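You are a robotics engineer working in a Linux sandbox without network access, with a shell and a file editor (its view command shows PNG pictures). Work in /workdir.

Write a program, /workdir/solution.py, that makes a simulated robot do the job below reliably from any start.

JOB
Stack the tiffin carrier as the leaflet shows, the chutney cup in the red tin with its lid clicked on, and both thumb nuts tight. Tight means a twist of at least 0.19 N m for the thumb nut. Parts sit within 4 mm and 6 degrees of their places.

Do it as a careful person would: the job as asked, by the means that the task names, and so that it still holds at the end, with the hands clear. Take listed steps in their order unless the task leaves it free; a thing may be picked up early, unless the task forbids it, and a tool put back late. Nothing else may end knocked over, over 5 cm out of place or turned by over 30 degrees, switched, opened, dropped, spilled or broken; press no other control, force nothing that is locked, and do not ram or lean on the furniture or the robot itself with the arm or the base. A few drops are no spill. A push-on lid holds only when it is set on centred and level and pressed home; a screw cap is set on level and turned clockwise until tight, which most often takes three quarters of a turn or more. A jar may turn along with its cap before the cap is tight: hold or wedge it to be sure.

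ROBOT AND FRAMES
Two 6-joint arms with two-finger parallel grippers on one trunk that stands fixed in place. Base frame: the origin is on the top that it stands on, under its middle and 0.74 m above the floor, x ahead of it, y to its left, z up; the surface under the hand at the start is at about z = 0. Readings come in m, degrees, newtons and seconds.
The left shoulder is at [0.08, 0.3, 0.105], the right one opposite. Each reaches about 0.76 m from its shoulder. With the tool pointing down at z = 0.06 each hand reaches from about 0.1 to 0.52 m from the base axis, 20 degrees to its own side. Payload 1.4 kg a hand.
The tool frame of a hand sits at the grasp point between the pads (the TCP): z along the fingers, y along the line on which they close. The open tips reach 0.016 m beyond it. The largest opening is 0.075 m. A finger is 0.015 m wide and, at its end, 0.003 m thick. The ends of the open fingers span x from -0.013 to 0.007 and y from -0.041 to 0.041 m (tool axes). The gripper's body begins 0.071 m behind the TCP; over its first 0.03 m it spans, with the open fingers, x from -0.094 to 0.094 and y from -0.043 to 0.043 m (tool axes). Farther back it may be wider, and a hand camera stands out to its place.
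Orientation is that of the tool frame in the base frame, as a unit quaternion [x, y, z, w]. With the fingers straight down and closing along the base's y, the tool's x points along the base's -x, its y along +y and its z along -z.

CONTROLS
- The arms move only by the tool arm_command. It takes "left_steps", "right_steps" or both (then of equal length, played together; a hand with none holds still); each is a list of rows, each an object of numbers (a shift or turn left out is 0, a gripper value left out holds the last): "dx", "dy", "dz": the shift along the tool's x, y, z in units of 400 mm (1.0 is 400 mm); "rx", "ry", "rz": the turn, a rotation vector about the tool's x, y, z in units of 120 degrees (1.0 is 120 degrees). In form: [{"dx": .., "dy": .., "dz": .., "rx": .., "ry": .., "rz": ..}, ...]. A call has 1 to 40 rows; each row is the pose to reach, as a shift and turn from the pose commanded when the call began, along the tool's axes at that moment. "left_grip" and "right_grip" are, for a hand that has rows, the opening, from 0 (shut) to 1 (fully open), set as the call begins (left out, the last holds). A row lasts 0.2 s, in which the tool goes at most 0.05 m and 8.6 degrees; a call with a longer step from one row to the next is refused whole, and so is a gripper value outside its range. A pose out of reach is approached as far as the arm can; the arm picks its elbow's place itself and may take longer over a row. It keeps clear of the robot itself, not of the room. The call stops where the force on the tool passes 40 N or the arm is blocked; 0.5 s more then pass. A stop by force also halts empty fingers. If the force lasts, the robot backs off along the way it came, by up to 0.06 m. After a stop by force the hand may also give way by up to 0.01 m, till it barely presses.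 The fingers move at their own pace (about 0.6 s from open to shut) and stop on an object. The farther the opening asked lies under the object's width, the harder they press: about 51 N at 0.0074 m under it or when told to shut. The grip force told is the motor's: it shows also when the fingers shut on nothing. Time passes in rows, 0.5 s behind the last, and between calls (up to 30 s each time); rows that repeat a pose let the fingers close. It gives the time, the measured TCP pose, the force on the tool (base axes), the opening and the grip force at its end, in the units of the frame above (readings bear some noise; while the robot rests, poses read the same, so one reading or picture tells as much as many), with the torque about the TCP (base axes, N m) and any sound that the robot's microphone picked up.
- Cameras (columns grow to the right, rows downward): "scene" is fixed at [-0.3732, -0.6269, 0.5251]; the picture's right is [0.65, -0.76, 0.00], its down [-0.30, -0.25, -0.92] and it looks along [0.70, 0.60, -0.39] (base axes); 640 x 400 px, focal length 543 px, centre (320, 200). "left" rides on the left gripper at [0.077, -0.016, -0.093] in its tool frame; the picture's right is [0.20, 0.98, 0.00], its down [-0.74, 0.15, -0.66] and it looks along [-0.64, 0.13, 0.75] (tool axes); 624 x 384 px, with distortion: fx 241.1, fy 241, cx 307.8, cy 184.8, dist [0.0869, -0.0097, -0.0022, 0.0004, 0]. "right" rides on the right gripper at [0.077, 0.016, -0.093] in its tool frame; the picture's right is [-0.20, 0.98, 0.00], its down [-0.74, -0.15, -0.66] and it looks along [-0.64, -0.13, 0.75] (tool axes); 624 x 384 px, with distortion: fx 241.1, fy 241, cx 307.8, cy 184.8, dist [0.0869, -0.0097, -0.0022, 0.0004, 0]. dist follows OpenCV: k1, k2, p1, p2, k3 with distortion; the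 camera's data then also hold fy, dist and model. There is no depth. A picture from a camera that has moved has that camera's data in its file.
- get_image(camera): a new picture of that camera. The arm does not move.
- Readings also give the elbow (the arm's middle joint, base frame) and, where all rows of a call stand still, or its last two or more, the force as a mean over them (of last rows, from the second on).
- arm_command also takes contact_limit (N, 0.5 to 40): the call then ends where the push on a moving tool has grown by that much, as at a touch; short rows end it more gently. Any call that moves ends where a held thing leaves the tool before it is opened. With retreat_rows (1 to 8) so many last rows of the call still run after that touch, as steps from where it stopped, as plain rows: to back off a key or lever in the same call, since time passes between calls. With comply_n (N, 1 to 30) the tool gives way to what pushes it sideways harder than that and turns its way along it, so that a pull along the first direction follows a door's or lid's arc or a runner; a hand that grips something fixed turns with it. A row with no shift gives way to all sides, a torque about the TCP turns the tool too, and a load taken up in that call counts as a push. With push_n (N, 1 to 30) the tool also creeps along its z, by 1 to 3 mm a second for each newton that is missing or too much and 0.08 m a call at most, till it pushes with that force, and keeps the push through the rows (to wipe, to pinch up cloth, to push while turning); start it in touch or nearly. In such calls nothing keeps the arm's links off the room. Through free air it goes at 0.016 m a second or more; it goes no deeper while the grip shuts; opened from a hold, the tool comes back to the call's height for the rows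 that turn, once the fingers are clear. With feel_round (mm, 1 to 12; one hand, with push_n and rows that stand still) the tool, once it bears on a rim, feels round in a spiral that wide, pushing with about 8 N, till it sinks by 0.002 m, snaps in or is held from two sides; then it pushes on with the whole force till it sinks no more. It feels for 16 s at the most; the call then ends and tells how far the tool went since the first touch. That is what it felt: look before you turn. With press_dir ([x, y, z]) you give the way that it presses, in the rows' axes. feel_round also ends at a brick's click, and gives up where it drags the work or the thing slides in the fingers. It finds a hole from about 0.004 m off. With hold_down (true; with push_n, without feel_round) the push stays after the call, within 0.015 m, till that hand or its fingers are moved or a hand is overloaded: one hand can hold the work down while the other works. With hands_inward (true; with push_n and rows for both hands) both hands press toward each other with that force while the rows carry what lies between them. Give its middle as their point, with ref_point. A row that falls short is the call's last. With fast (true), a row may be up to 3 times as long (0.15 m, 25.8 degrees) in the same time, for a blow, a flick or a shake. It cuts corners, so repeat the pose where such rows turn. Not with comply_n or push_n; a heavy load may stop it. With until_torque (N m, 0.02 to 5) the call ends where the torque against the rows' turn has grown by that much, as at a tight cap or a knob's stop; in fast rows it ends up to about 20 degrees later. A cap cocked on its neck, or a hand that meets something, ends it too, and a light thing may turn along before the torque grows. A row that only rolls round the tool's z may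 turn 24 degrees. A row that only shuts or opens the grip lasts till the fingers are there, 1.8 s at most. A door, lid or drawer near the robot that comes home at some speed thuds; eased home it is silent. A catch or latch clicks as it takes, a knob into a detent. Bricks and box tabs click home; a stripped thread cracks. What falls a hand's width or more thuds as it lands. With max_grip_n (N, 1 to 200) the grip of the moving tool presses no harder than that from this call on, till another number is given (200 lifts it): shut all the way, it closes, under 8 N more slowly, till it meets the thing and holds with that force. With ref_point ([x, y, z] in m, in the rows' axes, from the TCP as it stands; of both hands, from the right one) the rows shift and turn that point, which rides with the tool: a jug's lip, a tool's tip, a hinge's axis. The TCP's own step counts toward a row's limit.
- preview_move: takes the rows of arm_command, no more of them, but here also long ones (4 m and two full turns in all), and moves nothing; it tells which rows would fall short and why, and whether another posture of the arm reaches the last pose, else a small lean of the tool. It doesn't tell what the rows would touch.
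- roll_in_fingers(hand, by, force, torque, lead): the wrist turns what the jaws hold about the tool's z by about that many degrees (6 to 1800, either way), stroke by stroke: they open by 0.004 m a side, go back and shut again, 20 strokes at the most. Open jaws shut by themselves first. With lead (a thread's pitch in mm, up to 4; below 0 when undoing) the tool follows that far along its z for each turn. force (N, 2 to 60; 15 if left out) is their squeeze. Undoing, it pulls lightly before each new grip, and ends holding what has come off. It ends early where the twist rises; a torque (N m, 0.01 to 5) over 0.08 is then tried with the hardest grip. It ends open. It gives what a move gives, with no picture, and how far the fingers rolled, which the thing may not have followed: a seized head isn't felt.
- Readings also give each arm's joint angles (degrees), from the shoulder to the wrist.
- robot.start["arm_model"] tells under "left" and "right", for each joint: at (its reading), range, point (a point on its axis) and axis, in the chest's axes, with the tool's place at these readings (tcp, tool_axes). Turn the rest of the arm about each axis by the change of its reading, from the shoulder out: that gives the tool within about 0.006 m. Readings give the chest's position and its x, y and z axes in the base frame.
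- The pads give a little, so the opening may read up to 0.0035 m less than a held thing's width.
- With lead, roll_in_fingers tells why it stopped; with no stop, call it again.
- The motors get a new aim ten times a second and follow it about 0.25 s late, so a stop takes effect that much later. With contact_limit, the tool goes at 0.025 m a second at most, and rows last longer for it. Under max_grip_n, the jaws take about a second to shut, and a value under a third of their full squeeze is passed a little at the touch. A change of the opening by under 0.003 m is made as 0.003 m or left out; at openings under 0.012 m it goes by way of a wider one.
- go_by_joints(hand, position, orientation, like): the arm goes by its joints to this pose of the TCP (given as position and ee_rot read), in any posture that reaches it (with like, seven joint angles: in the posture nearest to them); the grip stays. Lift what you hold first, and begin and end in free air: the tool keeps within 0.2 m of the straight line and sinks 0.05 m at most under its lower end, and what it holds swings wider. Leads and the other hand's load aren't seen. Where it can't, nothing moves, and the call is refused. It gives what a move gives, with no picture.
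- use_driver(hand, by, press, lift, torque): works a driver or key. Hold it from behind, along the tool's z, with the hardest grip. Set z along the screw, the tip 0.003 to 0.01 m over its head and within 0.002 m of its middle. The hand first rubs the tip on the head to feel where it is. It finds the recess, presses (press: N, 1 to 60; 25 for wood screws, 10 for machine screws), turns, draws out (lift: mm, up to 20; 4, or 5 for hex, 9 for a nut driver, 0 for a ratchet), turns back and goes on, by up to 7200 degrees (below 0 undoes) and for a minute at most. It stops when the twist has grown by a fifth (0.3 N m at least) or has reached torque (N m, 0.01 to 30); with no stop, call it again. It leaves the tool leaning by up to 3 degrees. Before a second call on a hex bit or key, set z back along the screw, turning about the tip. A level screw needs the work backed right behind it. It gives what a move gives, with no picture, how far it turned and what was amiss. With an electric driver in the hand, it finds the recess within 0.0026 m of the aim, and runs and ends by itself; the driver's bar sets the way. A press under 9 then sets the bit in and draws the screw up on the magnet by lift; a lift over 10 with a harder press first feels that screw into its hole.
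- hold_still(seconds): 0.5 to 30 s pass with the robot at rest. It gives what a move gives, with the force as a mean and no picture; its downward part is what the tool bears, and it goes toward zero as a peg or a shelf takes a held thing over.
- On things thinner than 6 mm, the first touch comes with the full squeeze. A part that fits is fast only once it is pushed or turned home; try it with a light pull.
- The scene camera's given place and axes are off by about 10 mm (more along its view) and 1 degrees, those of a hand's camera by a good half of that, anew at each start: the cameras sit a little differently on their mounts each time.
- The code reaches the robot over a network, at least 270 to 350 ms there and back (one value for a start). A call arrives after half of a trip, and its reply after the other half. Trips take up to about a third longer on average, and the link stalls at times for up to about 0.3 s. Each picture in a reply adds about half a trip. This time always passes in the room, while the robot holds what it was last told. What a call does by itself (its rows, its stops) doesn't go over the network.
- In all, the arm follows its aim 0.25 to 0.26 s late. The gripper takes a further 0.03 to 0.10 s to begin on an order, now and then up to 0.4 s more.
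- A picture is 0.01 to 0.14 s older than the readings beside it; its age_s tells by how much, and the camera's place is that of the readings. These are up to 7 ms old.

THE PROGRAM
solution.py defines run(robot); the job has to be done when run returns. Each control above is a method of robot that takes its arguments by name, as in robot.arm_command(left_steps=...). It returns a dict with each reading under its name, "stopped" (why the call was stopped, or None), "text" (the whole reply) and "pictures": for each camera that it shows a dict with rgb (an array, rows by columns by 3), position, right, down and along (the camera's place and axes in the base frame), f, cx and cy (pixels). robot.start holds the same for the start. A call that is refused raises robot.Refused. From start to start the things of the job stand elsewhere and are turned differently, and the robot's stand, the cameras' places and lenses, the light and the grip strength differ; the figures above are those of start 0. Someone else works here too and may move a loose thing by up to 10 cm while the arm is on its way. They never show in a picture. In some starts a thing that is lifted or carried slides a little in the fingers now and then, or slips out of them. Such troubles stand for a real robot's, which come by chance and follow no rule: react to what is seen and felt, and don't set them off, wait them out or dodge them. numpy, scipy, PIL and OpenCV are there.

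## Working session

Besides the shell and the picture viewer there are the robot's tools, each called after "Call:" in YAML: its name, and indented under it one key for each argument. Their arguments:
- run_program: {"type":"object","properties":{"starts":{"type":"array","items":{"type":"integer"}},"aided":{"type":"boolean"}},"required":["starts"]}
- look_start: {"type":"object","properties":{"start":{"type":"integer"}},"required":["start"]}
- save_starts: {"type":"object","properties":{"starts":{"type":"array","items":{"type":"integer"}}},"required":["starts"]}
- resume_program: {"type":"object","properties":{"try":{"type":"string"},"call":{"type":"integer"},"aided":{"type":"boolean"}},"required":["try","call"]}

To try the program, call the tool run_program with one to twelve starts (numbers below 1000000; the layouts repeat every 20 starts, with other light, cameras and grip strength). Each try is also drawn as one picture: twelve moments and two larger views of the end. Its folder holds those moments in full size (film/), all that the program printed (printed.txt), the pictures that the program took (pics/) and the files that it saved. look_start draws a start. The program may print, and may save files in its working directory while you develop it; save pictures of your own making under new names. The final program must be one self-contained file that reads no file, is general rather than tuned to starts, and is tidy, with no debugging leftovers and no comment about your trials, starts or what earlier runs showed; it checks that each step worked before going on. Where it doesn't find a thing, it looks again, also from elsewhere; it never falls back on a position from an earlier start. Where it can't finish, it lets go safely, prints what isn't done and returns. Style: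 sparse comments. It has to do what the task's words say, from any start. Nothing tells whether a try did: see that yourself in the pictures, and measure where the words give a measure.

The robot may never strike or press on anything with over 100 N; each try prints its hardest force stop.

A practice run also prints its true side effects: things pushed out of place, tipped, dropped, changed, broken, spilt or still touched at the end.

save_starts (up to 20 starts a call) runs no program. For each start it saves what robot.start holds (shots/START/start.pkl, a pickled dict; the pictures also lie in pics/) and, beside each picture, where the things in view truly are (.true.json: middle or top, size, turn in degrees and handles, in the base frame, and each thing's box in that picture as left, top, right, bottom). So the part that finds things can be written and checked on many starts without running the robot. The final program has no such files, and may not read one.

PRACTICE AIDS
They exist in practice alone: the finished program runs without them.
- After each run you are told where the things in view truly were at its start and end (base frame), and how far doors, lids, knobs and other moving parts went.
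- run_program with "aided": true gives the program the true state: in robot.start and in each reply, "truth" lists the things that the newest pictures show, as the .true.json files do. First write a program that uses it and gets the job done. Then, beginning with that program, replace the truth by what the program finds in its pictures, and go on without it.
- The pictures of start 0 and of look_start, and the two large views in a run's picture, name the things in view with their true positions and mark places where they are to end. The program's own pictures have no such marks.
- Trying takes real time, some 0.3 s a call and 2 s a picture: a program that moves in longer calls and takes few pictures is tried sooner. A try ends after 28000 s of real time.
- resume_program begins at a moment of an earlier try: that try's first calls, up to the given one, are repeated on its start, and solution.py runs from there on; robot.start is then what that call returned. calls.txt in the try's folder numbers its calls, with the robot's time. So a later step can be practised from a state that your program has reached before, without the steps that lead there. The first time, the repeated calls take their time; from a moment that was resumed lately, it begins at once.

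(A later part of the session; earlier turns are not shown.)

```bash
cd /workdir; wc -l src/*.py; cat build.sh; cat src/job.py
```

```text
   282 src/arm.py
    92 src/dev.py
   807 src/job.py
   173 src/kin.py
   252 src/picture.py
   121 src/plan.py
   366 src/scene.py
    92 src/shapes.py
   151 src/things.py
   110 src/track.py
    23 src/x1.py
    24 src/x2.py
    28 src/x3.py
    74 src/x4.py
    41 src/x5.py
    64 src/x_base.py
  2700 total
cd /workdir/src; cat kin.py shapes.py things.py picture.py track.py scene.py arm.py plan.py job.py dev.py $@ > ../solution.py; python -c "import ast;ast.parse(open('/workdir/solution.py').read())"


# ---------------------------------------------------------------- steps

OVER_RODS = ROD_TOP + 0.012


class Step:
    """A thing to set on a base: at x and the height seat in the base's frame, first able to touch it at the height mouth."""

    def __init__(self, thing, hold, base, seat, mouth, eye=0.0, x=0.0, thread=0.0):
        self.thing, self.hold, self.base, self.seat, self.mouth, self.x, self.thread = thing, hold, base, seat, mouth, x, thread
        self.keys = np.array([(-ROD, 0, eye), (ROD, 0, eye)] if thing.eared else [(0, 0, eye)])
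        self.spins = np.arange(0, 360, 180 if thing.eared else 7.5)
        self.spin, self.fumbles, self.tried, self.redo, self.peak = 0.0, 0, dict.fromkeys(SIDES, 0), False, 0.0

    def place(self, height, spin=None):
        return self.base.pose() @ shift(self.x, 0, height) @ turn("z", self.spin if spin is None else spin)

    def tool(self, height, spin=None):
        return self.place(height, spin) @ inv(self.thing.local)

    def top(self):
        return OVER_RODS - self.base.pose()[2, 3]

    def strain(self, arm, tools):
        """The strain of setting the thing in place, by turn along the first axis; a nut needs room to turn on."""
        cost = strain(arm, tools, self.top() - self.seat, self.hold.loose, [self.thing])
        return cost + sum(np.minimum(np.roll(cost, k, 0), 3) / 6 for k in range(1, 9) if self.thread)

    def from_below(self, grasps):
        return (grasps[..., 2, 2] > 0.35) & (not self.thing.eared)

    def marks(self):
        """Points of the thing, and of what is under it, that a camera should see."""
        if self.thing.eared:
            eye = self.keys[0, 2]
            return np.array([(s * x, 0, z) for s in (-1, 1) for x, z in ((ROD, eye - 0.02), (ROD + 0.014, eye + 0.003))])
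        r = self.thing.radius + 0.002
        return np.array([(r, 0, -0.005), (-r, 0, -0.005), (0, r, self.thing.height), (0, -r, self.thing.height)])

    def offsets(self):
        """How far the thing's key points lie beside their places, and at which heights the thing stands there."""
        x, y, z = apply(inv(self.place(0)) @ self.thing.pose(), self.keys).T
        return np.hypot(np.abs(x) - np.abs(self.keys[:, 0]), y), z - self.keys[:, 2]

    def nearest_seat(self):
        """The pose in the base's frame that the thing has if it is in place."""
        local = inv(self.base.pose()) @ self.thing.pose()
        height, yaw = np.clip(local[2, 3], self.seat - self.thread, self.seat), yaw_of(local)
        return standing(self.x, 0, height, yaw - wrap(yaw, 180) * self.thing.eared)

    def seated(self):
        (beside, heights), seat = self.offsets(), self.nearest_seat()
        limit, tilt = (0.008, 20) if self.thread else (0.0035 if self.thing.eared else 0.0025, 5)
        return (beside.max() < limit + 0.0005 and np.abs(heights - seat[2, 3]).max() < limit
                and tilt_of(inv(self.base.pose()) @ self.thing.pose()) < tilt)

    def sure(self):
        """Whether the height and the tilt of the thing on its base are known well enough to judge them."""
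        G = self.thing.seen_from(self.base)[1]
        return (np.diag(G @ self.thing.tracker.cov @ G.T) < spread_of(*((3, 3, 6, 360) if self.thread else (2, 1.2, 1.6, 360))) ** 2).all()


def leaflet(scene):
    frame, red = scene.frame, scene.tins[3]
    steps = [Step(tin, by_wall(), frame, 0.005 + i * TIN_PITCH, ROD_TOP - TIN_EYE, TIN_EYE) for i, tin in enumerate(scene.tins)]
    steps += [Step(scene.cup, by_sides(CUP_RADIUS, CUP_HEIGHT, 0.011, 0.012, 0.008, 15), red, 0.0088, 0.0146),
              Step(scene.cap, by_sides(CAP_RADIUS, CAP_HEIGHT, 0.0015, 0.005, 0.008, 20), scene.cup, 0.018, CUP_HEIGHT),
              Step(scene.lid, by_sides(0.0105, 0.0234, 0.0105, 0.018, 0.009, 200), frame, 0.173, ROD_TOP - 0.006, 0.006),
              Step(scene.handle, by_bar(), frame, 0.198, ROD_TOP)]
    return steps + [Step(nut, by_sides(NUT_RADIUS, NUT_HEIGHT, 0.002, 0.009, 0.008, 200), frame, NUT_START, ROD_TOP, 0, x, NUT_START - NUT_SEAT)
                    for nut, x in zip(scene.nuts, (-ROD, ROD))]


# ---------------------------------------------------------------- turning the nuts

NUT_OPEN, NUT_PINCH = 0.038, 0.024
SNUG, FIRM, SURPLUS = 0.1, 0.22, 0.07  # N m: a nut is tight once its twists have passed FIRM by SURPLUS in all


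class Winder:
    """A hand that turns a nut clockwise about its rod, from the heading first to the heading last."""

    def __init__(self, arm, step, style, first, last):
        self.arm, self.step, self.style, self.first, self.last = arm, step, style, first, last
        self.sweep, self.home, self.friction = first - last, self.centre(), 0.09

    def heading(self):
        return self.first + wrap(yaw_of(self.arm.pose() @ inv(self.style)) - self.first)

    def height(self):
        return self.step.offsets()[1][0]

    def centre(self):
        return self.step.place(max(self.height(), NUT_SEAT))[:3, 3]

    def poses(self, headings):
        return shift(*self.centre()) @ turn("z", headings) @ self.style

    def backed(self, by):
        return backed(self.poses((self.first + self.last) / 2), by)

    def pull(self):
        """A shift of the hand that steers the carrier back to where it stood."""
        return np.clip(0.5 * (self.home - self.centre()), -0.005, 0.005) * (1, 1, 0)

    def twist(self):
        """The torque with which the nut resists: what is read about its axis, less the joints' friction."""
        torque, force = (self.arm.reading[self.arm.side + name] for name in ("_torque", "_contact_force"))
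        return torque[2] + np.cross((turn("z", self.heading()) @ self.style)[:3, 3], force)[2] - self.friction

    def seize(self, force):
        if abs(self.arm.grip(0, force) - 2 * NUT_RADIUS) > 0.003:
            raise Setback("the fingers didn't get the nut")

    def next_angle(self):
        return min(np.clip((FIRM + SURPLUS - self.step.peak) / 0.008, 8, 36), self.heading() - self.last)

    def turned(self, angle):
        nut = self.step.thing
        nut.local = raised(nut.local, -angle / 360 * THREAD_PITCH)
        nut.loosen(spread_of(0, angle / 900, 0, 0))


def stroke(ends, opening, rate, pulls=None):
    """Set the fingers to the opening, then turn each winder to its end, by about rate degrees a row."""
    rows = int(max(abs(end - winder.heading()) for winder, end in ends.items()) / rate)
    shares, aims = np.cumsum(np.r_[0, 0, 0.5, np.ones(rows), 0.5, 0]) / (rows + 1), {}
    for winder, end in ends.items():
        poses = winder.poses(end + (winder.heading() - end) * (1 - shares))
        if pulls:
            poses = shift(*np.outer(pulls[winder], np.minimum(3 * shares, 1))) @ poses
        aims[winder.arm] = winder.arm.aims(winder.arm.joints_for(poses))
    send(aims, opening)


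def plunge(winders, start, end):
    """Move the hands along their fingers, from one distance off their nuts to another."""
    distances = np.r_[np.linspace(start, end, 6)[1:], end, end]
    send({w.arm: w.arm.aims(w.arm.joints_for(np.array([w.backed(d) for d in distances]))) for w in winders}, NUT_OPEN)


def widest_sweeps(arms, steps, spare):
    """A winder for each nut, with the widest sweeps that keep the hands clear of each other, less a spare share at each end."""
    leans, headings, options = np.flatnonzero(LEANS >= 10), -np.arange(0, 360, 5.0), []
    styles = raised(steps[0].hold.poses[0, leans], 0.0015)
    for pair in (steps, steps[::-1]):
        able, balls = [], []
        for arm, step in zip(arms, pair):
            poses = shift(*step.place(NUT_SEAT)[:3, 3]) @ turn("z", headings[:, None]) @ styles
            able.append(strain(arm, poses, step.thread, NUT_OPEN, [step.thing]) < 3)
            balls.append(arm.balls(arm.hand.joints_for(poses[able[-1]]), NUT_OPEN))
        free = np.zeros(able[0].shape + able[1].shape, bool)
        for (i, a), first in zip(np.argwhere(able[0]), balls[0]):
            free[i, a][able[1]] = apart(balls[1], first).min(1) > BERTH + 0.005
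        for sweep in range(5, 115, 5):
            free = free & np.roll(free, -1, 0)
            free = free & np.roll(free, -1, 2)
            if free.any():
                i, a, j, b = min(np.argwhere(free), key=lambda k: k[1] ** 2 + k[3] ** 2)
                options.append((sweep - a - b, [Winder(arm, step, styles[style], *(headings[k] - sweep * np.array([spare, 1 - spare])))
                                                for arm, step, style, k in zip(arms, pair, (a, b), (i, j))]))
    if not options:
        raise Setback("the hands can't get at both nuts")
    return max(options, key=lambda option: option[0])[1]


# ---------------------------------------------------------------- the job

# joint readings of the left arm that overlook its side of the table
OVERVIEWS = np.array([(0, -15, 85, 82, 0, 0), (-25, -15, 85, 82, 0, 0), (30, -20, 87, 82, 30, -100),
                      (0, -15, 85, 82, 35, -100), (-15, -10, 85, 82, -35, 100), (-42, -5, 85, 80, -35, 100)], float)
SPOTS = np.array([(x, y, 0) for x in (0.19, 0.34, 0.49) for y in np.linspace(-0.54, 0.54, 7)])
CROSS = np.array([(1, 0, 0), (0, 1, 0), (-1, 0, 0), (0, -1, 0)])


class Unfinished(Exception):
    """The job can't go on."""


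class Job:
    def __init__(self, robot):
        self.robot, self.scene = robot, Scene(robot.start)
        self.arms = left, right = [Arm(robot, self.scene, side) for side in SIDES]
        left.other, right.other = right, left
        self.steps, self.attempt = leaflet(self.scene), 0

    # ---- looking

    def look(self, arm, things=None):
        """Take a picture and return the things that it shows; loose ones that have left their places are sought in it."""
        scene, things = self.scene, things or self.scene.near()
        seen = arm.look(things)
        for thing in scene.loose():
            loaded = any(other.parent is thing for other in scene.things)
            if thing in things and thing.misses and not loaded and scene.find(thing, scene.album[-1:], 0.7):
                debug("refound", thing.name, est(thing), tru(thing))
                if scene.track(scene.album[-1], thing):
                    seen.append(thing)
                if scene.homes:
                    scene.fence()
        return seen

    def survey(self):
        scene = self.scene
        for arm in self.arms:
            arm.play(line(arm.q, np.array([0, -5, 95, 82, 0, 0]), 0.025))
        for i, view in enumerate(OVERVIEWS):
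            for arm in self.arms:
                with suppress(Setback):
                    arm.travel(view * MIRROR[arm.side], 0.0 if i == 1 else WIDEST)
                    self.look(arm, scene.things)
                    for thing in scene.tins + [scene.lid, scene.frame]:
                        if not thing.known and scene.find(thing, scene.album[-1:], 0.7):
                            scene.track(scene.album[-1], thing)
            if i == 4:
                self.arms[1].travel(self.arms[1].rest)
        for thing in scene.things:
            if not thing.known:
                scene.find(thing, scene.album)
        scene.review(scene.things, scene.album)
        scene.fence()

    def post(self, arm, targets, known, blinds=(), **options):
        """Post a hand where it adds most to what is known of the targets; returns what is known then."""
        blinds = list(blinds) + [(thing.shape, thing.pose()) for thing in self.scene.stack()[3:4]]
        with suppress(Blocked):
            arm.travel(vantage(arm, targets, blinds, known, **options))
        return 0.7 * known + sight(targets, *in_view(arm, arm.pose()[None], targets, blinds))

    def search(self, thing, guesses=()):
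        """Look over the table from above, first where the thing was last."""
        scene, last = self.scene, thing.pose()[:3, 3] * (1, 1, 0)
        spots = sorted(SPOTS, key=lambda spot: norm(spot - last))
        if last.any():
            spots = [guess[:3, 3] for guess in guesses[:1]] + [last] + spots
        for second_choice in (0, -1):
            for spot in spots:
                arm = sorted((arm for arm in self.arms if not arm.held()), key=lambda arm: norm(spot - arm_root(arm.side)))[second_choice]
                if norm(spot[:2] - arm.other.pose()[:2, 3]) < 0.25 and not arm.other.held():
                    arm.other.travel(arm.other.rest)
                self.post(arm, spot + 0.1 * CROSS, 0.0, steep=0.9)
                self.look(arm, scene.things)
                if scene.find(thing, scene.album[-1:], 0.2, guesses) and self.verify(arm, thing, guesses):
                    debug("refound", thing.name, est(thing), tru(thing))
                    return scene.fence()
        raise Unfinished("the %s can't be found" % thing.name)

    def verify(self, arm, thing, guesses):
        """Check a find from other sides."""
        scene, targets = self.scene, (thing.pose() @ thing.middle)[:3, 3] + (thing.radius + 0.01) * CROSS
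        known, count = 3 * sight(targets, *in_view(arm, arm.pose()[None], targets, [])), 3 if thing.rolls() else 2
        for _ in range(count - 1):
            thing.known = True
            known = self.post(arm, targets, known, steep=0.6)
            thing.known = False
            self.look(arm, scene.things)
        pictures = scene.album[-count:]
        if scene.orient(thing, pictures, guesses) if thing.rolls() else scene.find(thing, pictures, 1.0, guesses):
            scene.review([thing], pictures)
        return thing.known

    def regain(self):
        """Find the carrier again after it may have been pushed."""
        scene = self.scene
        if not scene.stack():
            scene.frame.known = False
            return self.search(scene.frame)
        top, known = scene.stack()[:5][-1], 0.0
        for count, arm in enumerate(3 * [arm for arm in self.arms if not arm.held()]):
            known = self.post(arm, apply(top.pose(), 0.1 * CROSS + top.mark * UP), known, steep=0.7)
            self.look(arm, [top])
            if count and scene.relocate(scene.album[-2:]):
                debug("refound", top.name, est(top), tru(top))
                return scene.review(scene.near(), scene.album[-2:])
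        raise Setback("the carrier is out of sight")

    def watch(self, arm):
        """Look how the thing lies in the hand."""
        thing = arm.held()
        thing.loosen(spread_of(0.2, 0.2, 0.2, 0.2 * thing.eared))
        seen = self.look(arm)
        if thing not in seen:
            thing.loosen(spread_of(5, 5, 7, 7 * thing.eared))
< truncated lines 305-504 >
...  berths, unfit = self.berths(thing)
        cost = unfit + strain(arm, berths @ inv(thing.local), 0.06, step.hold.loose, [thing])
        if not np.isfinite(cost).any():
            raise Setback("there is no room to set the %s down" % thing.name)
        berth = berths[cost.argmin()]
        low = berth @ inv(thing.local)
        self.make_way(arm, raised(low, 0.06), self.column(arm, low, 0.06, step.hold.loose))
        self.watch(arm)
        arm.slide(raised(berth @ inv(thing.local), -0.002), 0.03)
        arm.grip(step.hold.loose)
        thing.reset(None, berth, spread_of(3, 2, 3, 3 * thing.eared))
        thing.tumbled = True
        arm.rise()
        if thing not in self.look(arm):
            thing.known = False
            raise Setback("the %s has rolled away" % thing.name)

    def bring(self, arm, step):
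        cost = step.strain(arm, step.tool(step.seat, step.spins))
        if np.isinf(cost.min()):
            raise Setback("the %s can't be set in place as it is held" % step.thing.name)
        step.spin = step.spins[cost.argmin()]
        self.make_way(arm, step.tool(step.top()), self.shaft(arm, step))

    def align(self, arm, step, height, tolerance, tries):
        for i in range(tries):
            arm.settle(step.tool(height))
            self.inspect(arm, step)
            beside, heights = step.offsets()
            if beside.max() < tolerance * (1 + 0.25 * i) and np.abs(heights - height).max() < 0.003:
                return

    def jostled(self, arm, step):
        """Look again after the thing may have touched its base."""
        step.thing.loosen(spread_of(1, 1.5, 2, 1))
        self.scene.frame.loosen(spread_of(1, 0, 0, 0.8))
        self.inspect(arm, step)

    def insert(self, arm, step):
        poised, frame = step.mouth + 0.005, self.scene.frame
        known = self.assist(arm, step, None)
        seen = self.inspect(arm, step)
        if not seen:
            frame.loosen(spread_of(15, 0, 0, 8))
            known = self.assist(arm, step, known)
            seen = self.inspect(arm, step)
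        if not seen or step.offsets()[0].max() > 0.025:
            self.regain()
            raise Setback("the %s isn't where it was" % step.base.name)
        if step.offsets()[0].max() > 0.004:
            self.align(arm, step, step.top(), 0.003, 4)
        arm.slide(step.tool(poised + 0.007), 0.04, 0)
        self.align(arm, step, poised, 0.0015, 2)
        for _ in range(3):
            known = self.assist(arm, step, known)
            self.inspect(arm, step)
            if step.offsets()[0].max() > 0.0006:
                self.align(arm, step, poised, 0.0006, 5)
            for depth in (0.012, 0.022):
                arm.slide(raised(arm.pose(), max(step.mouth - depth, step.seat - depth / 4) - step.offsets()[1].mean()), 0.008)
                self.jostled(arm, step)
                beside, heights = step.offsets()
                if heights.max() < max(step.mouth - 0.006, step.seat + 0.002) and beside.max() < 0.005:
                    return
                if heights.max() > step.mouth - 0.001 or beside.max() > 0.005:
                    break
            arm.slide(raised(arm.pose(), poised + 0.002 - step.offsets()[1].min()), 0.02, 0)
            step.thing.loosen(spread_of(1, 1.5, 2, 1))
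            frame.loosen(spread_of(1, 0, 0, 0.8))
            self.align(arm, step, poised, 0.0015, 2)
        raise Setback("the %s doesn't go in" % step.thing.name)

    def lower(self, arm, step):
        if step.offsets()[1].mean() > step.seat + 0.016:
            arm.slide(step.tool(step.seat + 0.012), 0.04, 0)
        arm.slide(step.tool(step.seat - 0.003), 0.012)
        self.scene.frame.loosen(spread_of(2, 0, 0, 1.5))
        self.jostled(arm, step)

    def start_thread(self, arm, step):
        """Give the nut that is still in the hand a first turn, so that it takes the thread."""
        first = yaw_of(step.thing.pose())
        winder, headings = Winder(arm, step, inv(step.thing.local), first, first), first - np.arange(0, 95, 5.0)
        able = strain(arm, winder.poses(headings[1:]), step.top() - step.seat, NUT_OPEN, [step.thing]) < 6
        headings = headings[:np.cumprod(able).sum() + 1]
        swept = arm.balls(arm.joints_for(winder.poses(headings)), NUT_OPEN).reshape(-1, 4)
        if apart(arm.other.balls(arm.other.q), swept).min() < BERTH + 0.005:
            arm.other.travel(arm.other.rest)
        debug("note first stroke", headings[0] - headings[-1])
        stroke({winder: headings[-1]}, None, 5, {winder: -0.002 * UP})
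        self.scene.frame.loosen(spread_of(1.5, 0, 0, 1.5))

    def release(self, arm, step):
        thing = step.thing
        arm.grip(NUT_OPEN if step.thread else step.hold.loose)
        thing.reset(step.base, step.nearest_seat(), spread_of(2, 3, 4, 1.5 * thing.eared))
        self.scene.frame.loosen(spread_of(1, 0, 0, 1))
        arm.slide(drawn_off(arm.pose(), min(0.028, step.top() - step.seat)), 0.05)
        self.look(arm)
        arm.rise()

    def press_cap(self, step):
        """Press on the middle of the cup's lid with shut fingers, harder each time, until it snaps."""
        cap, options = step.thing, []

        def touching(style):
            return shift(*apply(cap.pose(), (0, 0, CAP_HEIGHT))) @ style

        for arm in self.arms:
            heading = deg(np.arctan2(*(cap.pose()[:3, 3] - arm_root(arm.side))[1::-1]))
            styles = turn("z", heading) @ leaning(np.arange(10, 46, 5.0)) @ shift(*-FINGERTIP)
            cost = strain(arm, touching(styles), 0.06, 0.0, [cap]) + np.arange(len(styles)) * 0.2
            options.append((cost.min() + 3 * gap(arm.pose(), cap.pose())[0], arm, styles[cost.argmin()]))
        _, arm, style = min(options, key=lambda option: option[0])
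        self.make_way(arm, raised(touching(style), 0.06), self.column(arm, touching(style), 0.06, 0.0), 0.0)
        for force in (30, 42, 58):
            for _ in range(2):
                arm.settle(raised(touching(style), 0.008))
                self.look(arm)
            arm.slide(raised(touching(style), -0.001), 0.01)
            arm.press(force)
            debug("pressed", force, arm.heard)
            cap.loosen(spread_of(1, 2, 2, 0))
            self.scene.frame.loosen(spread_of(1.5, 0, 0, 1))
            arm.slide(raised(arm.pose(), 0.012), 0.03)
            self.look(arm)
            if self.snapped():
                break
        arm.rise()

    def snapped(self):
        return any("snap" in arm.heard for arm in self.arms)

    def put(self, step):
        thing, scene = step.thing, self.scene
        scene.focus = [thing, step.base]
        if not scene.frame.known:
            self.search(scene.frame)
        if not thing.known:
            over_base = norm((thing.pose() - step.base.pose())[:2, 3]) < 0.1
            self.search(thing, [step.base.pose() @ step.nearest_seat(), thing.pose()] if over_base else [])
        if thing.held() or step.redo or not step.seated():
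            arm = self.holder() or self.fetch(step)
            if step.from_below(inv(thing.local)):
                arm = self.hand_over(arm, step)
            self.bring(arm, step)
            step.redo, arm.heard, arm.other.heard = False, "", ""
            self.insert(arm, step)
            if step.thread:
                self.start_thread(arm, step)
            else:
                self.lower(arm, step)
            self.release(arm, step)
        self.confirm(step)
        if thing is scene.cap and not self.snapped():
            self.press_cap(step)
            self.confirm(step)
            if not self.snapped():
                step.redo = True
                raise Setback("the cup's lid doesn't click")

    # ---- fastening

    def follow(self, arm):
        """Keep track of the carrier, which the hands may have shifted."""
        scene = self.scene
        for spread in (2, 8):
            scene.frame.loosen(spread_of(spread, 0, 0, spread))
            if len(self.look(arm, scene.stack()[-3:] + scene.nuts)) > 1:
                return
        raise Setback("the carrier is out of sight")

    def swing_back(self, winders, count):
        """Take the hands back to the start of their sweeps with open fingers, and look with each in its turn."""
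        stroke({w: w.first for w in winders}, NUT_OPEN, 7.5)
        self.follow(winders[count % len(winders)].arm)

    def shift_grip(self, winder, heading):
        winder.arm.grip(NUT_OPEN)
        self.follow(winder.arm)
        stroke({winder: heading}, None, 7.5)

    def run_down(self, winders):
        """Spin both nuts down to the handle with a light pinch."""
        for count in range(int(1.5 * 360 * winders[0].step.thread / THREAD_PITCH / winders[0].sweep)):
            high = [w for w in winders if w.height() > NUT_SEAT - 0.0002 and w.step.peak < SNUG]
            if not high:
                return
            self.swing_back(high, count)
            stroke({w: w.last for w in high}, NUT_PINCH, 6, {w: w.pull() - 0.0015 * UP * (count < 2) for w in high})
            for winder in high:
                winder.turned(0.95 * winder.sweep)
                winder.step.peak = winder.twist() * (winder.height() < NUT_SEAT + 0.001)
            debug("wound", winders)
        if max(w.height() for w in winders) > NUT_SEAT + 0.003:
            raise Setback("a nut doesn't go down")

    def gauge_friction(self, winders):
        """Note what torque each arm reads as it turns with open fingers."""
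        for winder in winders:
            winder.arm.grip(NUT_OPEN)
        self.swing_back(winders, 1)
        readings = []
        for share in (0.3, 0.6, 0.9):
            stroke({w: w.first - share * w.sweep for w in winders}, None, 6)
            readings.append([w.twist() + w.friction for w in winders])
        debug("note friction", np.round(readings, 2).T.tolist())
        for winder, friction in zip(winders, np.mean(readings, 0)):
            winder.friction = max(friction, 0.07)

    def tighten(self, winder, helper):
        """Turn a nut bit by bit until it is tight, while the helper steadies the carrier by the other; returns how far that took."""
        helper.seize(8)
        surplus = went = 0.0
        for _ in range(int(1800 / winder.sweep)):
            if winder.heading() < winder.last + min(winder.sweep / 2, 30):
                self.shift_grip(winder, winder.first)
            winder.seize(200)
            for _ in range(int(winder.sweep / 6)):
                angle = winder.next_angle()
                if angle < 6:
                    break
                stroke({winder: winder.heading() - angle}, None, 5)
                winder.turned(0.9 * angle)
                winder.step.peak = max(winder.step.peak, winder.twist())
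                surplus, went = surplus + max(winder.twist() - FIRM, 0), went + angle
                debug("twisted", winder, helper, angle, surplus)
                if surplus >= SURPLUS:
                    return went
        raise Setback("a nut doesn't get tight")

    def fasten(self, steps):
        if self.attempt:
            self.regain()
        for step in steps:
            self.put(step)
        self.scene.focus = []
        first, second = winders = widest_sweeps(self.arms, steps, min(self.attempt, 3) / 10)
        debug("note sweeps", [(w.step.x, round(w.first), round(w.last), round(180 - tilt_of(w.style))) for w in winders])
        self.make_way(first.arm, first.backed(0.035), self.column(first.arm, first.backed(0.035), 0, NUT_OPEN), NUT_OPEN)
        second.arm.travel(second.arm.joints_for(second.backed(0.035)), NUT_OPEN)
        for start, end in ((0.035, 0.018), (0.018, 0)):
            for arm in self.arms:
                self.follow(arm)
            plunge(winders, start, end)
        self.run_down(winders)
        self.gauge_friction(winders)
        turns = []
        while len(turns) < 4 or max(turns[-2:]) > 60:
            if len(turns) > 9:
                raise Setback("the nuts keep giving")
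            turns.append(self.tighten(first, second))
            first, second = second, first
            debug("probe", winders)
        for winder in winders:
            winder.arm.grip(NUT_OPEN)
        for arm in self.arms:
            self.follow(arm)
        stroke({w: (w.first + w.last) / 2 for w in winders}, None, 6)
        plunge(winders, 0, 0.035)
        for arm in self.arms:
            self.follow(arm)
        debug("wound", winders)
        if not all(step.seated() for step in self.steps[-4:]) or max(w.height() for w in winders) > NUT_SEAT + 0.0025:
            raise Setback("the nuts aren't down on the handle")

    # ---- seeing it through

    def recover(self, patience=1):
        """Get the hands clear; a thing that has been fumbled too often is set down to be taken afresh."""
        for arm in self.arms:
            if not arm.held() and arm.hand.opening > EMPTY and arm.reading[arm.side + "_grip_force"] > 2:
                arm.grip(arm.hand.opening + 0.012)
            with suppress(Setback):
                arm.rise()
        for step in self.steps:
            if step.thing.held():
                step.fumbles += 1
                if step.fumbles > patience:
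                    self.set_aside(self.holder(), step)
                    step.fumbles = 0

    def holder(self):
        return next((arm for arm in self.arms if arm.held()), None)

    def persist(self, action, *arguments):
        """Repeat an action, from wherever the last attempt left things, until it has worked."""
        for attempt in range(7):
            self.attempt = attempt
            try:
                if attempt:
                    self.recover()
                return action(*arguments)
            except (Setback, self.robot.Refused) as setback:
                debug("setback", setback)
                reason = str(setback)
        raise Unfinished(reason)

    def withdraw(self):
        self.recover(patience=0)
        for arm in sorted(self.arms, key=lambda arm: -arm.pose()[2, 3]):
            arm.travel(arm.rest)

    def run(self):
        tasks = [("setting the %s in place" % step.thing.name, self.put, step) for step in self.steps]
        tasks.append(("tightening the nuts", self.fasten, self.steps[-2:]))
        try:
            self.persist(self.survey)
            for thing in self.scene.things:
                if not thing.known:
                    with suppress(Unfinished):
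                        self.persist(self.search, thing)
            while tasks:
                debug("step", tasks[0][0])
                self.persist(*tasks[0][1:])
                del tasks[0]
            print("The carrier is stacked and both nuts are tight.")
        except Unfinished as reason:
            print("Stopped, since %s. Not done: %s." % (reason, ", ".join(task[0] for task in tasks)))
        try:
            self.persist(self.withdraw)
        except Unfinished as reason:
            print("The hands aren't back at rest, since %s." % reason)
```

```bash
cd /workdir; sed -n 300,510p src/job.py
```

```text
        if known is None:
            stacked = [(thing.shape, thing.pose()) for thing in self.scene.stack()[3:4]]
            eyes, seen = in_view(arm, tool[None], marks, blinds + stacked)
            known = 0.5 * sight(marks, eyes, seen) + np.diag([0, 0, 0, 1e4 * (not step.thing.eared)])
            if step.thing is self.scene.handle:
                across = np.eye(4) - 0.8 * np.outer(poised[:, 0], poised[:, 0])
                known = across @ known @ across
            if step.thread:
                across = unit(np.cross(UP, eyes[0] - marks[0]))
                known = np.diag([0, 0, 0, 1e4]) + 150 * np.outer(np.r_[across, 0], np.r_[across, 0])
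        blinds.append((hand_shape(arm.side, arm.hand.opening), tool))
        return self.post(arm.other, marks, known, blinds, avoid=self.shaft(arm, step))

    def confirm(self, step):
        """Make sure that the thing sits in its place, looking from other sides while in doubt."""
        thing, known, sightings = step.thing, 0.0, 0
        for k in range(5):
            arm = sorted(self.arms, key=lambda arm: gap(arm.pose(), thing.pose())[0])[::-1][k > 2]
            if k:
                known = self.post(arm, apply(step.place(step.seat), step.marks()), known, [(thing.shape, thing.pose())])
                thing.loosen(spread_of(1, 2, 2, 1) * (not step.seated()))
            sightings += thing in self.look(arm)
            debug("inspect", arm, step)
            if sightings and step.seated() and (step.sure() or sightings > 2):
                thing.attach(step.base)
                thing.tumbled = False
                spread = spread_of(0.3, 5, 1, 90) if step.thread else spread_of(1, 0.7, 0.7, 1 if thing.eared else 90)
                return self.scene.tracker.assume(thing, step.base, step.nearest_seat(), spread)
        thing.lose()
        thing.known = sightings > 1
        raise Setback("the %s isn't in its place" % thing.name)

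    # ---- taking

    def lift(self, thing):
        """How far a thing has to rise from where it lies before it can travel."""
        on_frame = norm((thing.pose() - self.scene.frame.pose())[:2, 3]) < 0.08
        return max(OVER_RODS - thing.pose()[2, 3], 0.035) if on_frame else HOVER - thing.height

    def taking(self, arm, step):
        """The cost of each of the ways to take the thing where it lies."""
        thing, hold = step.thing, step.hold
        cost = strain(arm, thing.pose() @ hold.poses, self.lift(thing), hold.gape, [thing]) + (hold.awkward / 50) ** 2
        cost += ((-SIGN[arm.side] * thing.pose()[1, 3] - 0.03).clip(0) / 0.1) ** 2
        if thing.eared:
            seen = in_view(arm, hold.poses.reshape(-1, 4, 4), step.marks(), [(thing.shape, np.eye(4))])[1]
            cost += 1 - seen.mean(1).reshape(cost.shape)
        elif thing.tumbled or sum(step.tried.values()):
            tips = [(x, s * (hold.gape / 2 + y), 0.013) for x in (-0.008, -0.001, 0.006) for y in (-0.002, 0.001, 0.004) for s in (-1, 1)]
            cost += 8 * self.scene.clutter(apply(thing.pose() @ hold.poses, np.array(tips))).mean(-1)
        return cost

    def placing(self, arm, step):
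        """The cost of setting the thing in place from each of the holds."""
        cost = step.strain(arm, step.place(step.seat, 0) @ step.hold.poses)
        return np.min([np.roll(cost, -round(spin * len(cost) / 360), 0) for spin in step.spins], 0)

    def choose(self, step):
        """The cost, arm and hold that suit best both where the thing lies and where it goes; failed ones count less."""
        options = []
        for arm in self.arms:
            cost = self.taking(arm, step) + np.where(step.from_below(step.hold.poses), 4, self.placing(arm, step))
            again = max(step.tried[arm.side] - 1, 0)
            best = (cost + RANDOM.uniform(0, again, cost.shape)).argmin()
            options.append((cost.flat[best] + again, cost.flat[best], arm, step.hold.poses.reshape(-1, 4, 4)[best]))
        debug("choose", step.thing.name, [round(o[0], 2) for o in options])
        return min(options, key=lambda option: option[0])[1:]

    def berths(self, thing):
        """Poses in which a thing can be set down where things have lain, and how ill each suits for taking it again."""
        others = [other for other in self.scene.loose() if other is not thing]
        spots = [spot for spot, radius in self.scene.homes.items() if radius >= thing.radius
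                 and all(norm(other.pose()[:2, 3] - spot) > other.radius + thing.radius + 0.01 for other in others)]
        spots = sorted(spots, key=lambda spot: norm(np.subtract(spot, (0.33, 0))))[:4]
        poses = np.reshape([standing(*spot, TRAY, yaw) @ rest for spot in spots for yaw in range(0, 360, 30) for rest in thing.rests], (-1, 4, 4))
        tight = self.scene.room(placed(thing.balls, raised(poses, 0.012)), [thing]).min(1) < 0.004
        return poses, 3 * (1 - poses[:, :3, 2] @ (-0.3, 0, 1)) + ((poses[:, :2, 3] - (0.33, 0)) ** 2).sum(1) / 0.25 ** 2 + 10 * tight

    def relay(self, step):
        """The cost, arm and hold to move a thing that lies badly to a better berth."""
        (berths, unfit), options = self.berths(step.thing), []
        for arm in self.arms:
            take = self.taking(arm, step).ravel()
            some = np.argsort(take + RANDOM.uniform(0, 3, take.shape))[:100]
            grasps = step.hold.poses.reshape(-1, 4, 4)[some]
            cost = take[some] + (unfit[:, None] + strain(arm, berths[:, None] @ grasps, 0.06, step.hold.loose, [step.thing])).min(0, initial=np.inf)
            options.append((cost.min(), arm, grasps[cost.argmin()]))
        debug("relay", step.thing.name, [round(o[0], 2) for o in options])
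        return min(options, key=lambda option: option[0])

    def column(self, arm, low, height, opening):
        return arm.balls(arm.joints_for(raised(low, np.linspace(0, height, 5))), opening).reshape(-1, 4)

    def shaft(self, arm, step):
        return self.column(arm, step.tool(step.seat), step.top() - step.seat, step.hold.loose)

    def make_way(self, arm, top, column, opening=None):
        """Travel to the top of a column, after the other arm has left it and the way there."""
        other = arm.other
        if apart(other.balls(other.q), column).min() > MARGIN + BERTH:
            with suppress(Blocked):
                return arm.travel(arm.joints_for(top), opening)
        other.travel(other.rest)
        arm.travel(arm.joints_for(top), opening)

    def pick(self, arm, step, grasp):
        thing, hold, lift = step.thing, step.hold, self.lift(step.thing)
        low, step.tried[arm.side] = thing.pose() @ grasp, step.tried[arm.side] + 1
        self.make_way(arm, raised(drawn_off(low, 0.03), lift - 0.03), self.column(arm, low, lift, hold.gape), hold.gape)
        thing.loosen(spread_of(1.5, 0, 0, 1.5 * thing.eared))
        if thing not in self.look(arm, self.scene.things) and (thing.misses or not thing.tumbled):
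            thing.known = False
            raise Setback("the %s isn't where it was" % thing.name)
        for _ in range(3):
            if gap(low, thing.pose() @ grasp)[0] > 0.012:
                raise Setback("the %s has been moved" % thing.name)
            arm.settle(drawn_off(thing.pose() @ grasp, 0.03))
            self.look(arm, self.scene.things)
            if gap(arm.pose(), drawn_off(thing.pose() @ grasp, 0.03))[0] < 0.002:
                break
        self.close_on(arm, step, grasp)
        arm.rise()
        self.watch(arm)
        debug("lifted", arm, thing, grasp)

    def close_on(self, arm, step, grasp):
        thing, hold = step.thing, step.hold
        arm.slide(thing.pose() @ grasp, 0.03)
        arm.nudge(thing.pose() @ grasp, 0.0018)
        debug("grasp", arm, thing, grasp)
        if gap(arm.pose(), thing.pose() @ grasp)[0] > 0.005:
            step.tried[arm.side] += 1
            raise Setback("the hand can't get to the %s" % thing.name)
        local = inv(arm.pose()) @ thing.pose()
        if not max(hold.width - 0.0035, EMPTY) < arm.grip(0, hold.force) < hold.width + 0.002:
            arm.grip(hold.gape)
            thing.loosen(spread_of(4, 2, 0, 4 * thing.eared))
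            raise Setback("the fingers didn't get the %s" % thing.name)
        thing.reset(arm.hand.tool, shift(0, (inv(grasp) - local)[1, 3], 0) @ local, spread_of(2, 2, 3, 3 if thing.eared else 0.3))

    def hand_over(self, giver, step):
        """Pass the thing to the other hand, which takes it the right way up; returns that hand."""
        taker, thing, hold = giver.other, step.thing, step.hold
        cost = np.minimum(self.placing(taker, step), 5) + (hold.awkward / 50) ** 2
        tool, grasp = meeting(giver, hold, np.where(hold.poses[..., 2, 2] < -0.4, cost, np.inf))
        debug("note meeting", np.round(tool[:3, 3], 2), round(180 - tilt_of(tool)), round(180 - tilt_of(grasp)))
        taker.travel(taker.rest)
        giver.travel(giver.joints_for(tool))
        self.watch(giver)
        taker.travel(taker.joints_for(backed(thing.pose() @ grasp, STAND_OFF)), hold.gape)
        for _ in range(4):
            seen = thing in self.look(taker)
            self.watch(giver)
            if seen and gap(taker.pose(), backed(thing.pose() @ grasp, 0.03))[0] < 0.002:
                break
            taker.settle(backed(thing.pose() @ grasp, 0.03))
        try:
            self.close_on(taker, step, grasp)
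            giver.grip(hold.gape)
        finally:
            for arm in self.arms:
                if not arm.held():
                    arm.slide(backed(arm.pose(), STAND_OFF), 0.04)
        self.watch(taker)
        debug("lifted", taker, thing, grasp)
        return taker

    def fetch(self, step):
        """Take the thing in a hold that can set it in place, by way of a better berth if it lies badly."""
        for bearable in (4, 7, 12, np.inf):
            cost, arm, grasp = self.choose(step)
            if cost < bearable + 8 * step.thing.rolls():
                self.pick(arm, step, grasp)
                return arm
            cost, arm, grasp = self.relay(step)
            if cost < bearable + 8:
                self.pick(arm, step, grasp)
                self.set_aside(arm, step)
        step.thing.known = False
        raise Setback("no hand can take the %s to its place" % step.thing.name)

    # ---- placing

    def set_aside(self, arm, step):
        thing = step.thing
        berths, unfit = self.berths(thing)
        cost = unfit + strain(arm, berths @ inv(thing.local), 0.06, step.hold.loose, [thing])
        if not np.isfinite(cost).any():
            raise Setback("there is no room to set the %s down" % thing.name)
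        berth = berths[cost.argmin()]
        low = berth @ inv(thing.local)
        self.make_way(arm, raised(low, 0.06), self.column(arm, low, 0.06, step.hold.loose))
        self.watch(arm)
        arm.slide(raised(berth @ inv(thing.local), -0.002), 0.03)
        arm.grip(step.hold.loose)
        thing.reset(None, berth, spread_of(3, 2, 3, 3 * thing.eared))
        thing.tumbled = True
        arm.rise()
        if thing not in self.look(arm):
            thing.known = False
            raise Setback("the %s has rolled away" % thing.name)

    def bring(self, arm, step):
        cost = step.strain(arm, step.tool(step.seat, step.spins))
        if np.isinf(cost.min()):
            raise Setback("the %s can't be set in place as it is held" % step.thing.name)
        step.spin = step.spins[cost.argmin()]
        self.make_way(arm, step.tool(step.top()), self.shaft(arm, step))

    def align(self, arm, step, height, tolerance, tries):
        for i in range(tries):
```

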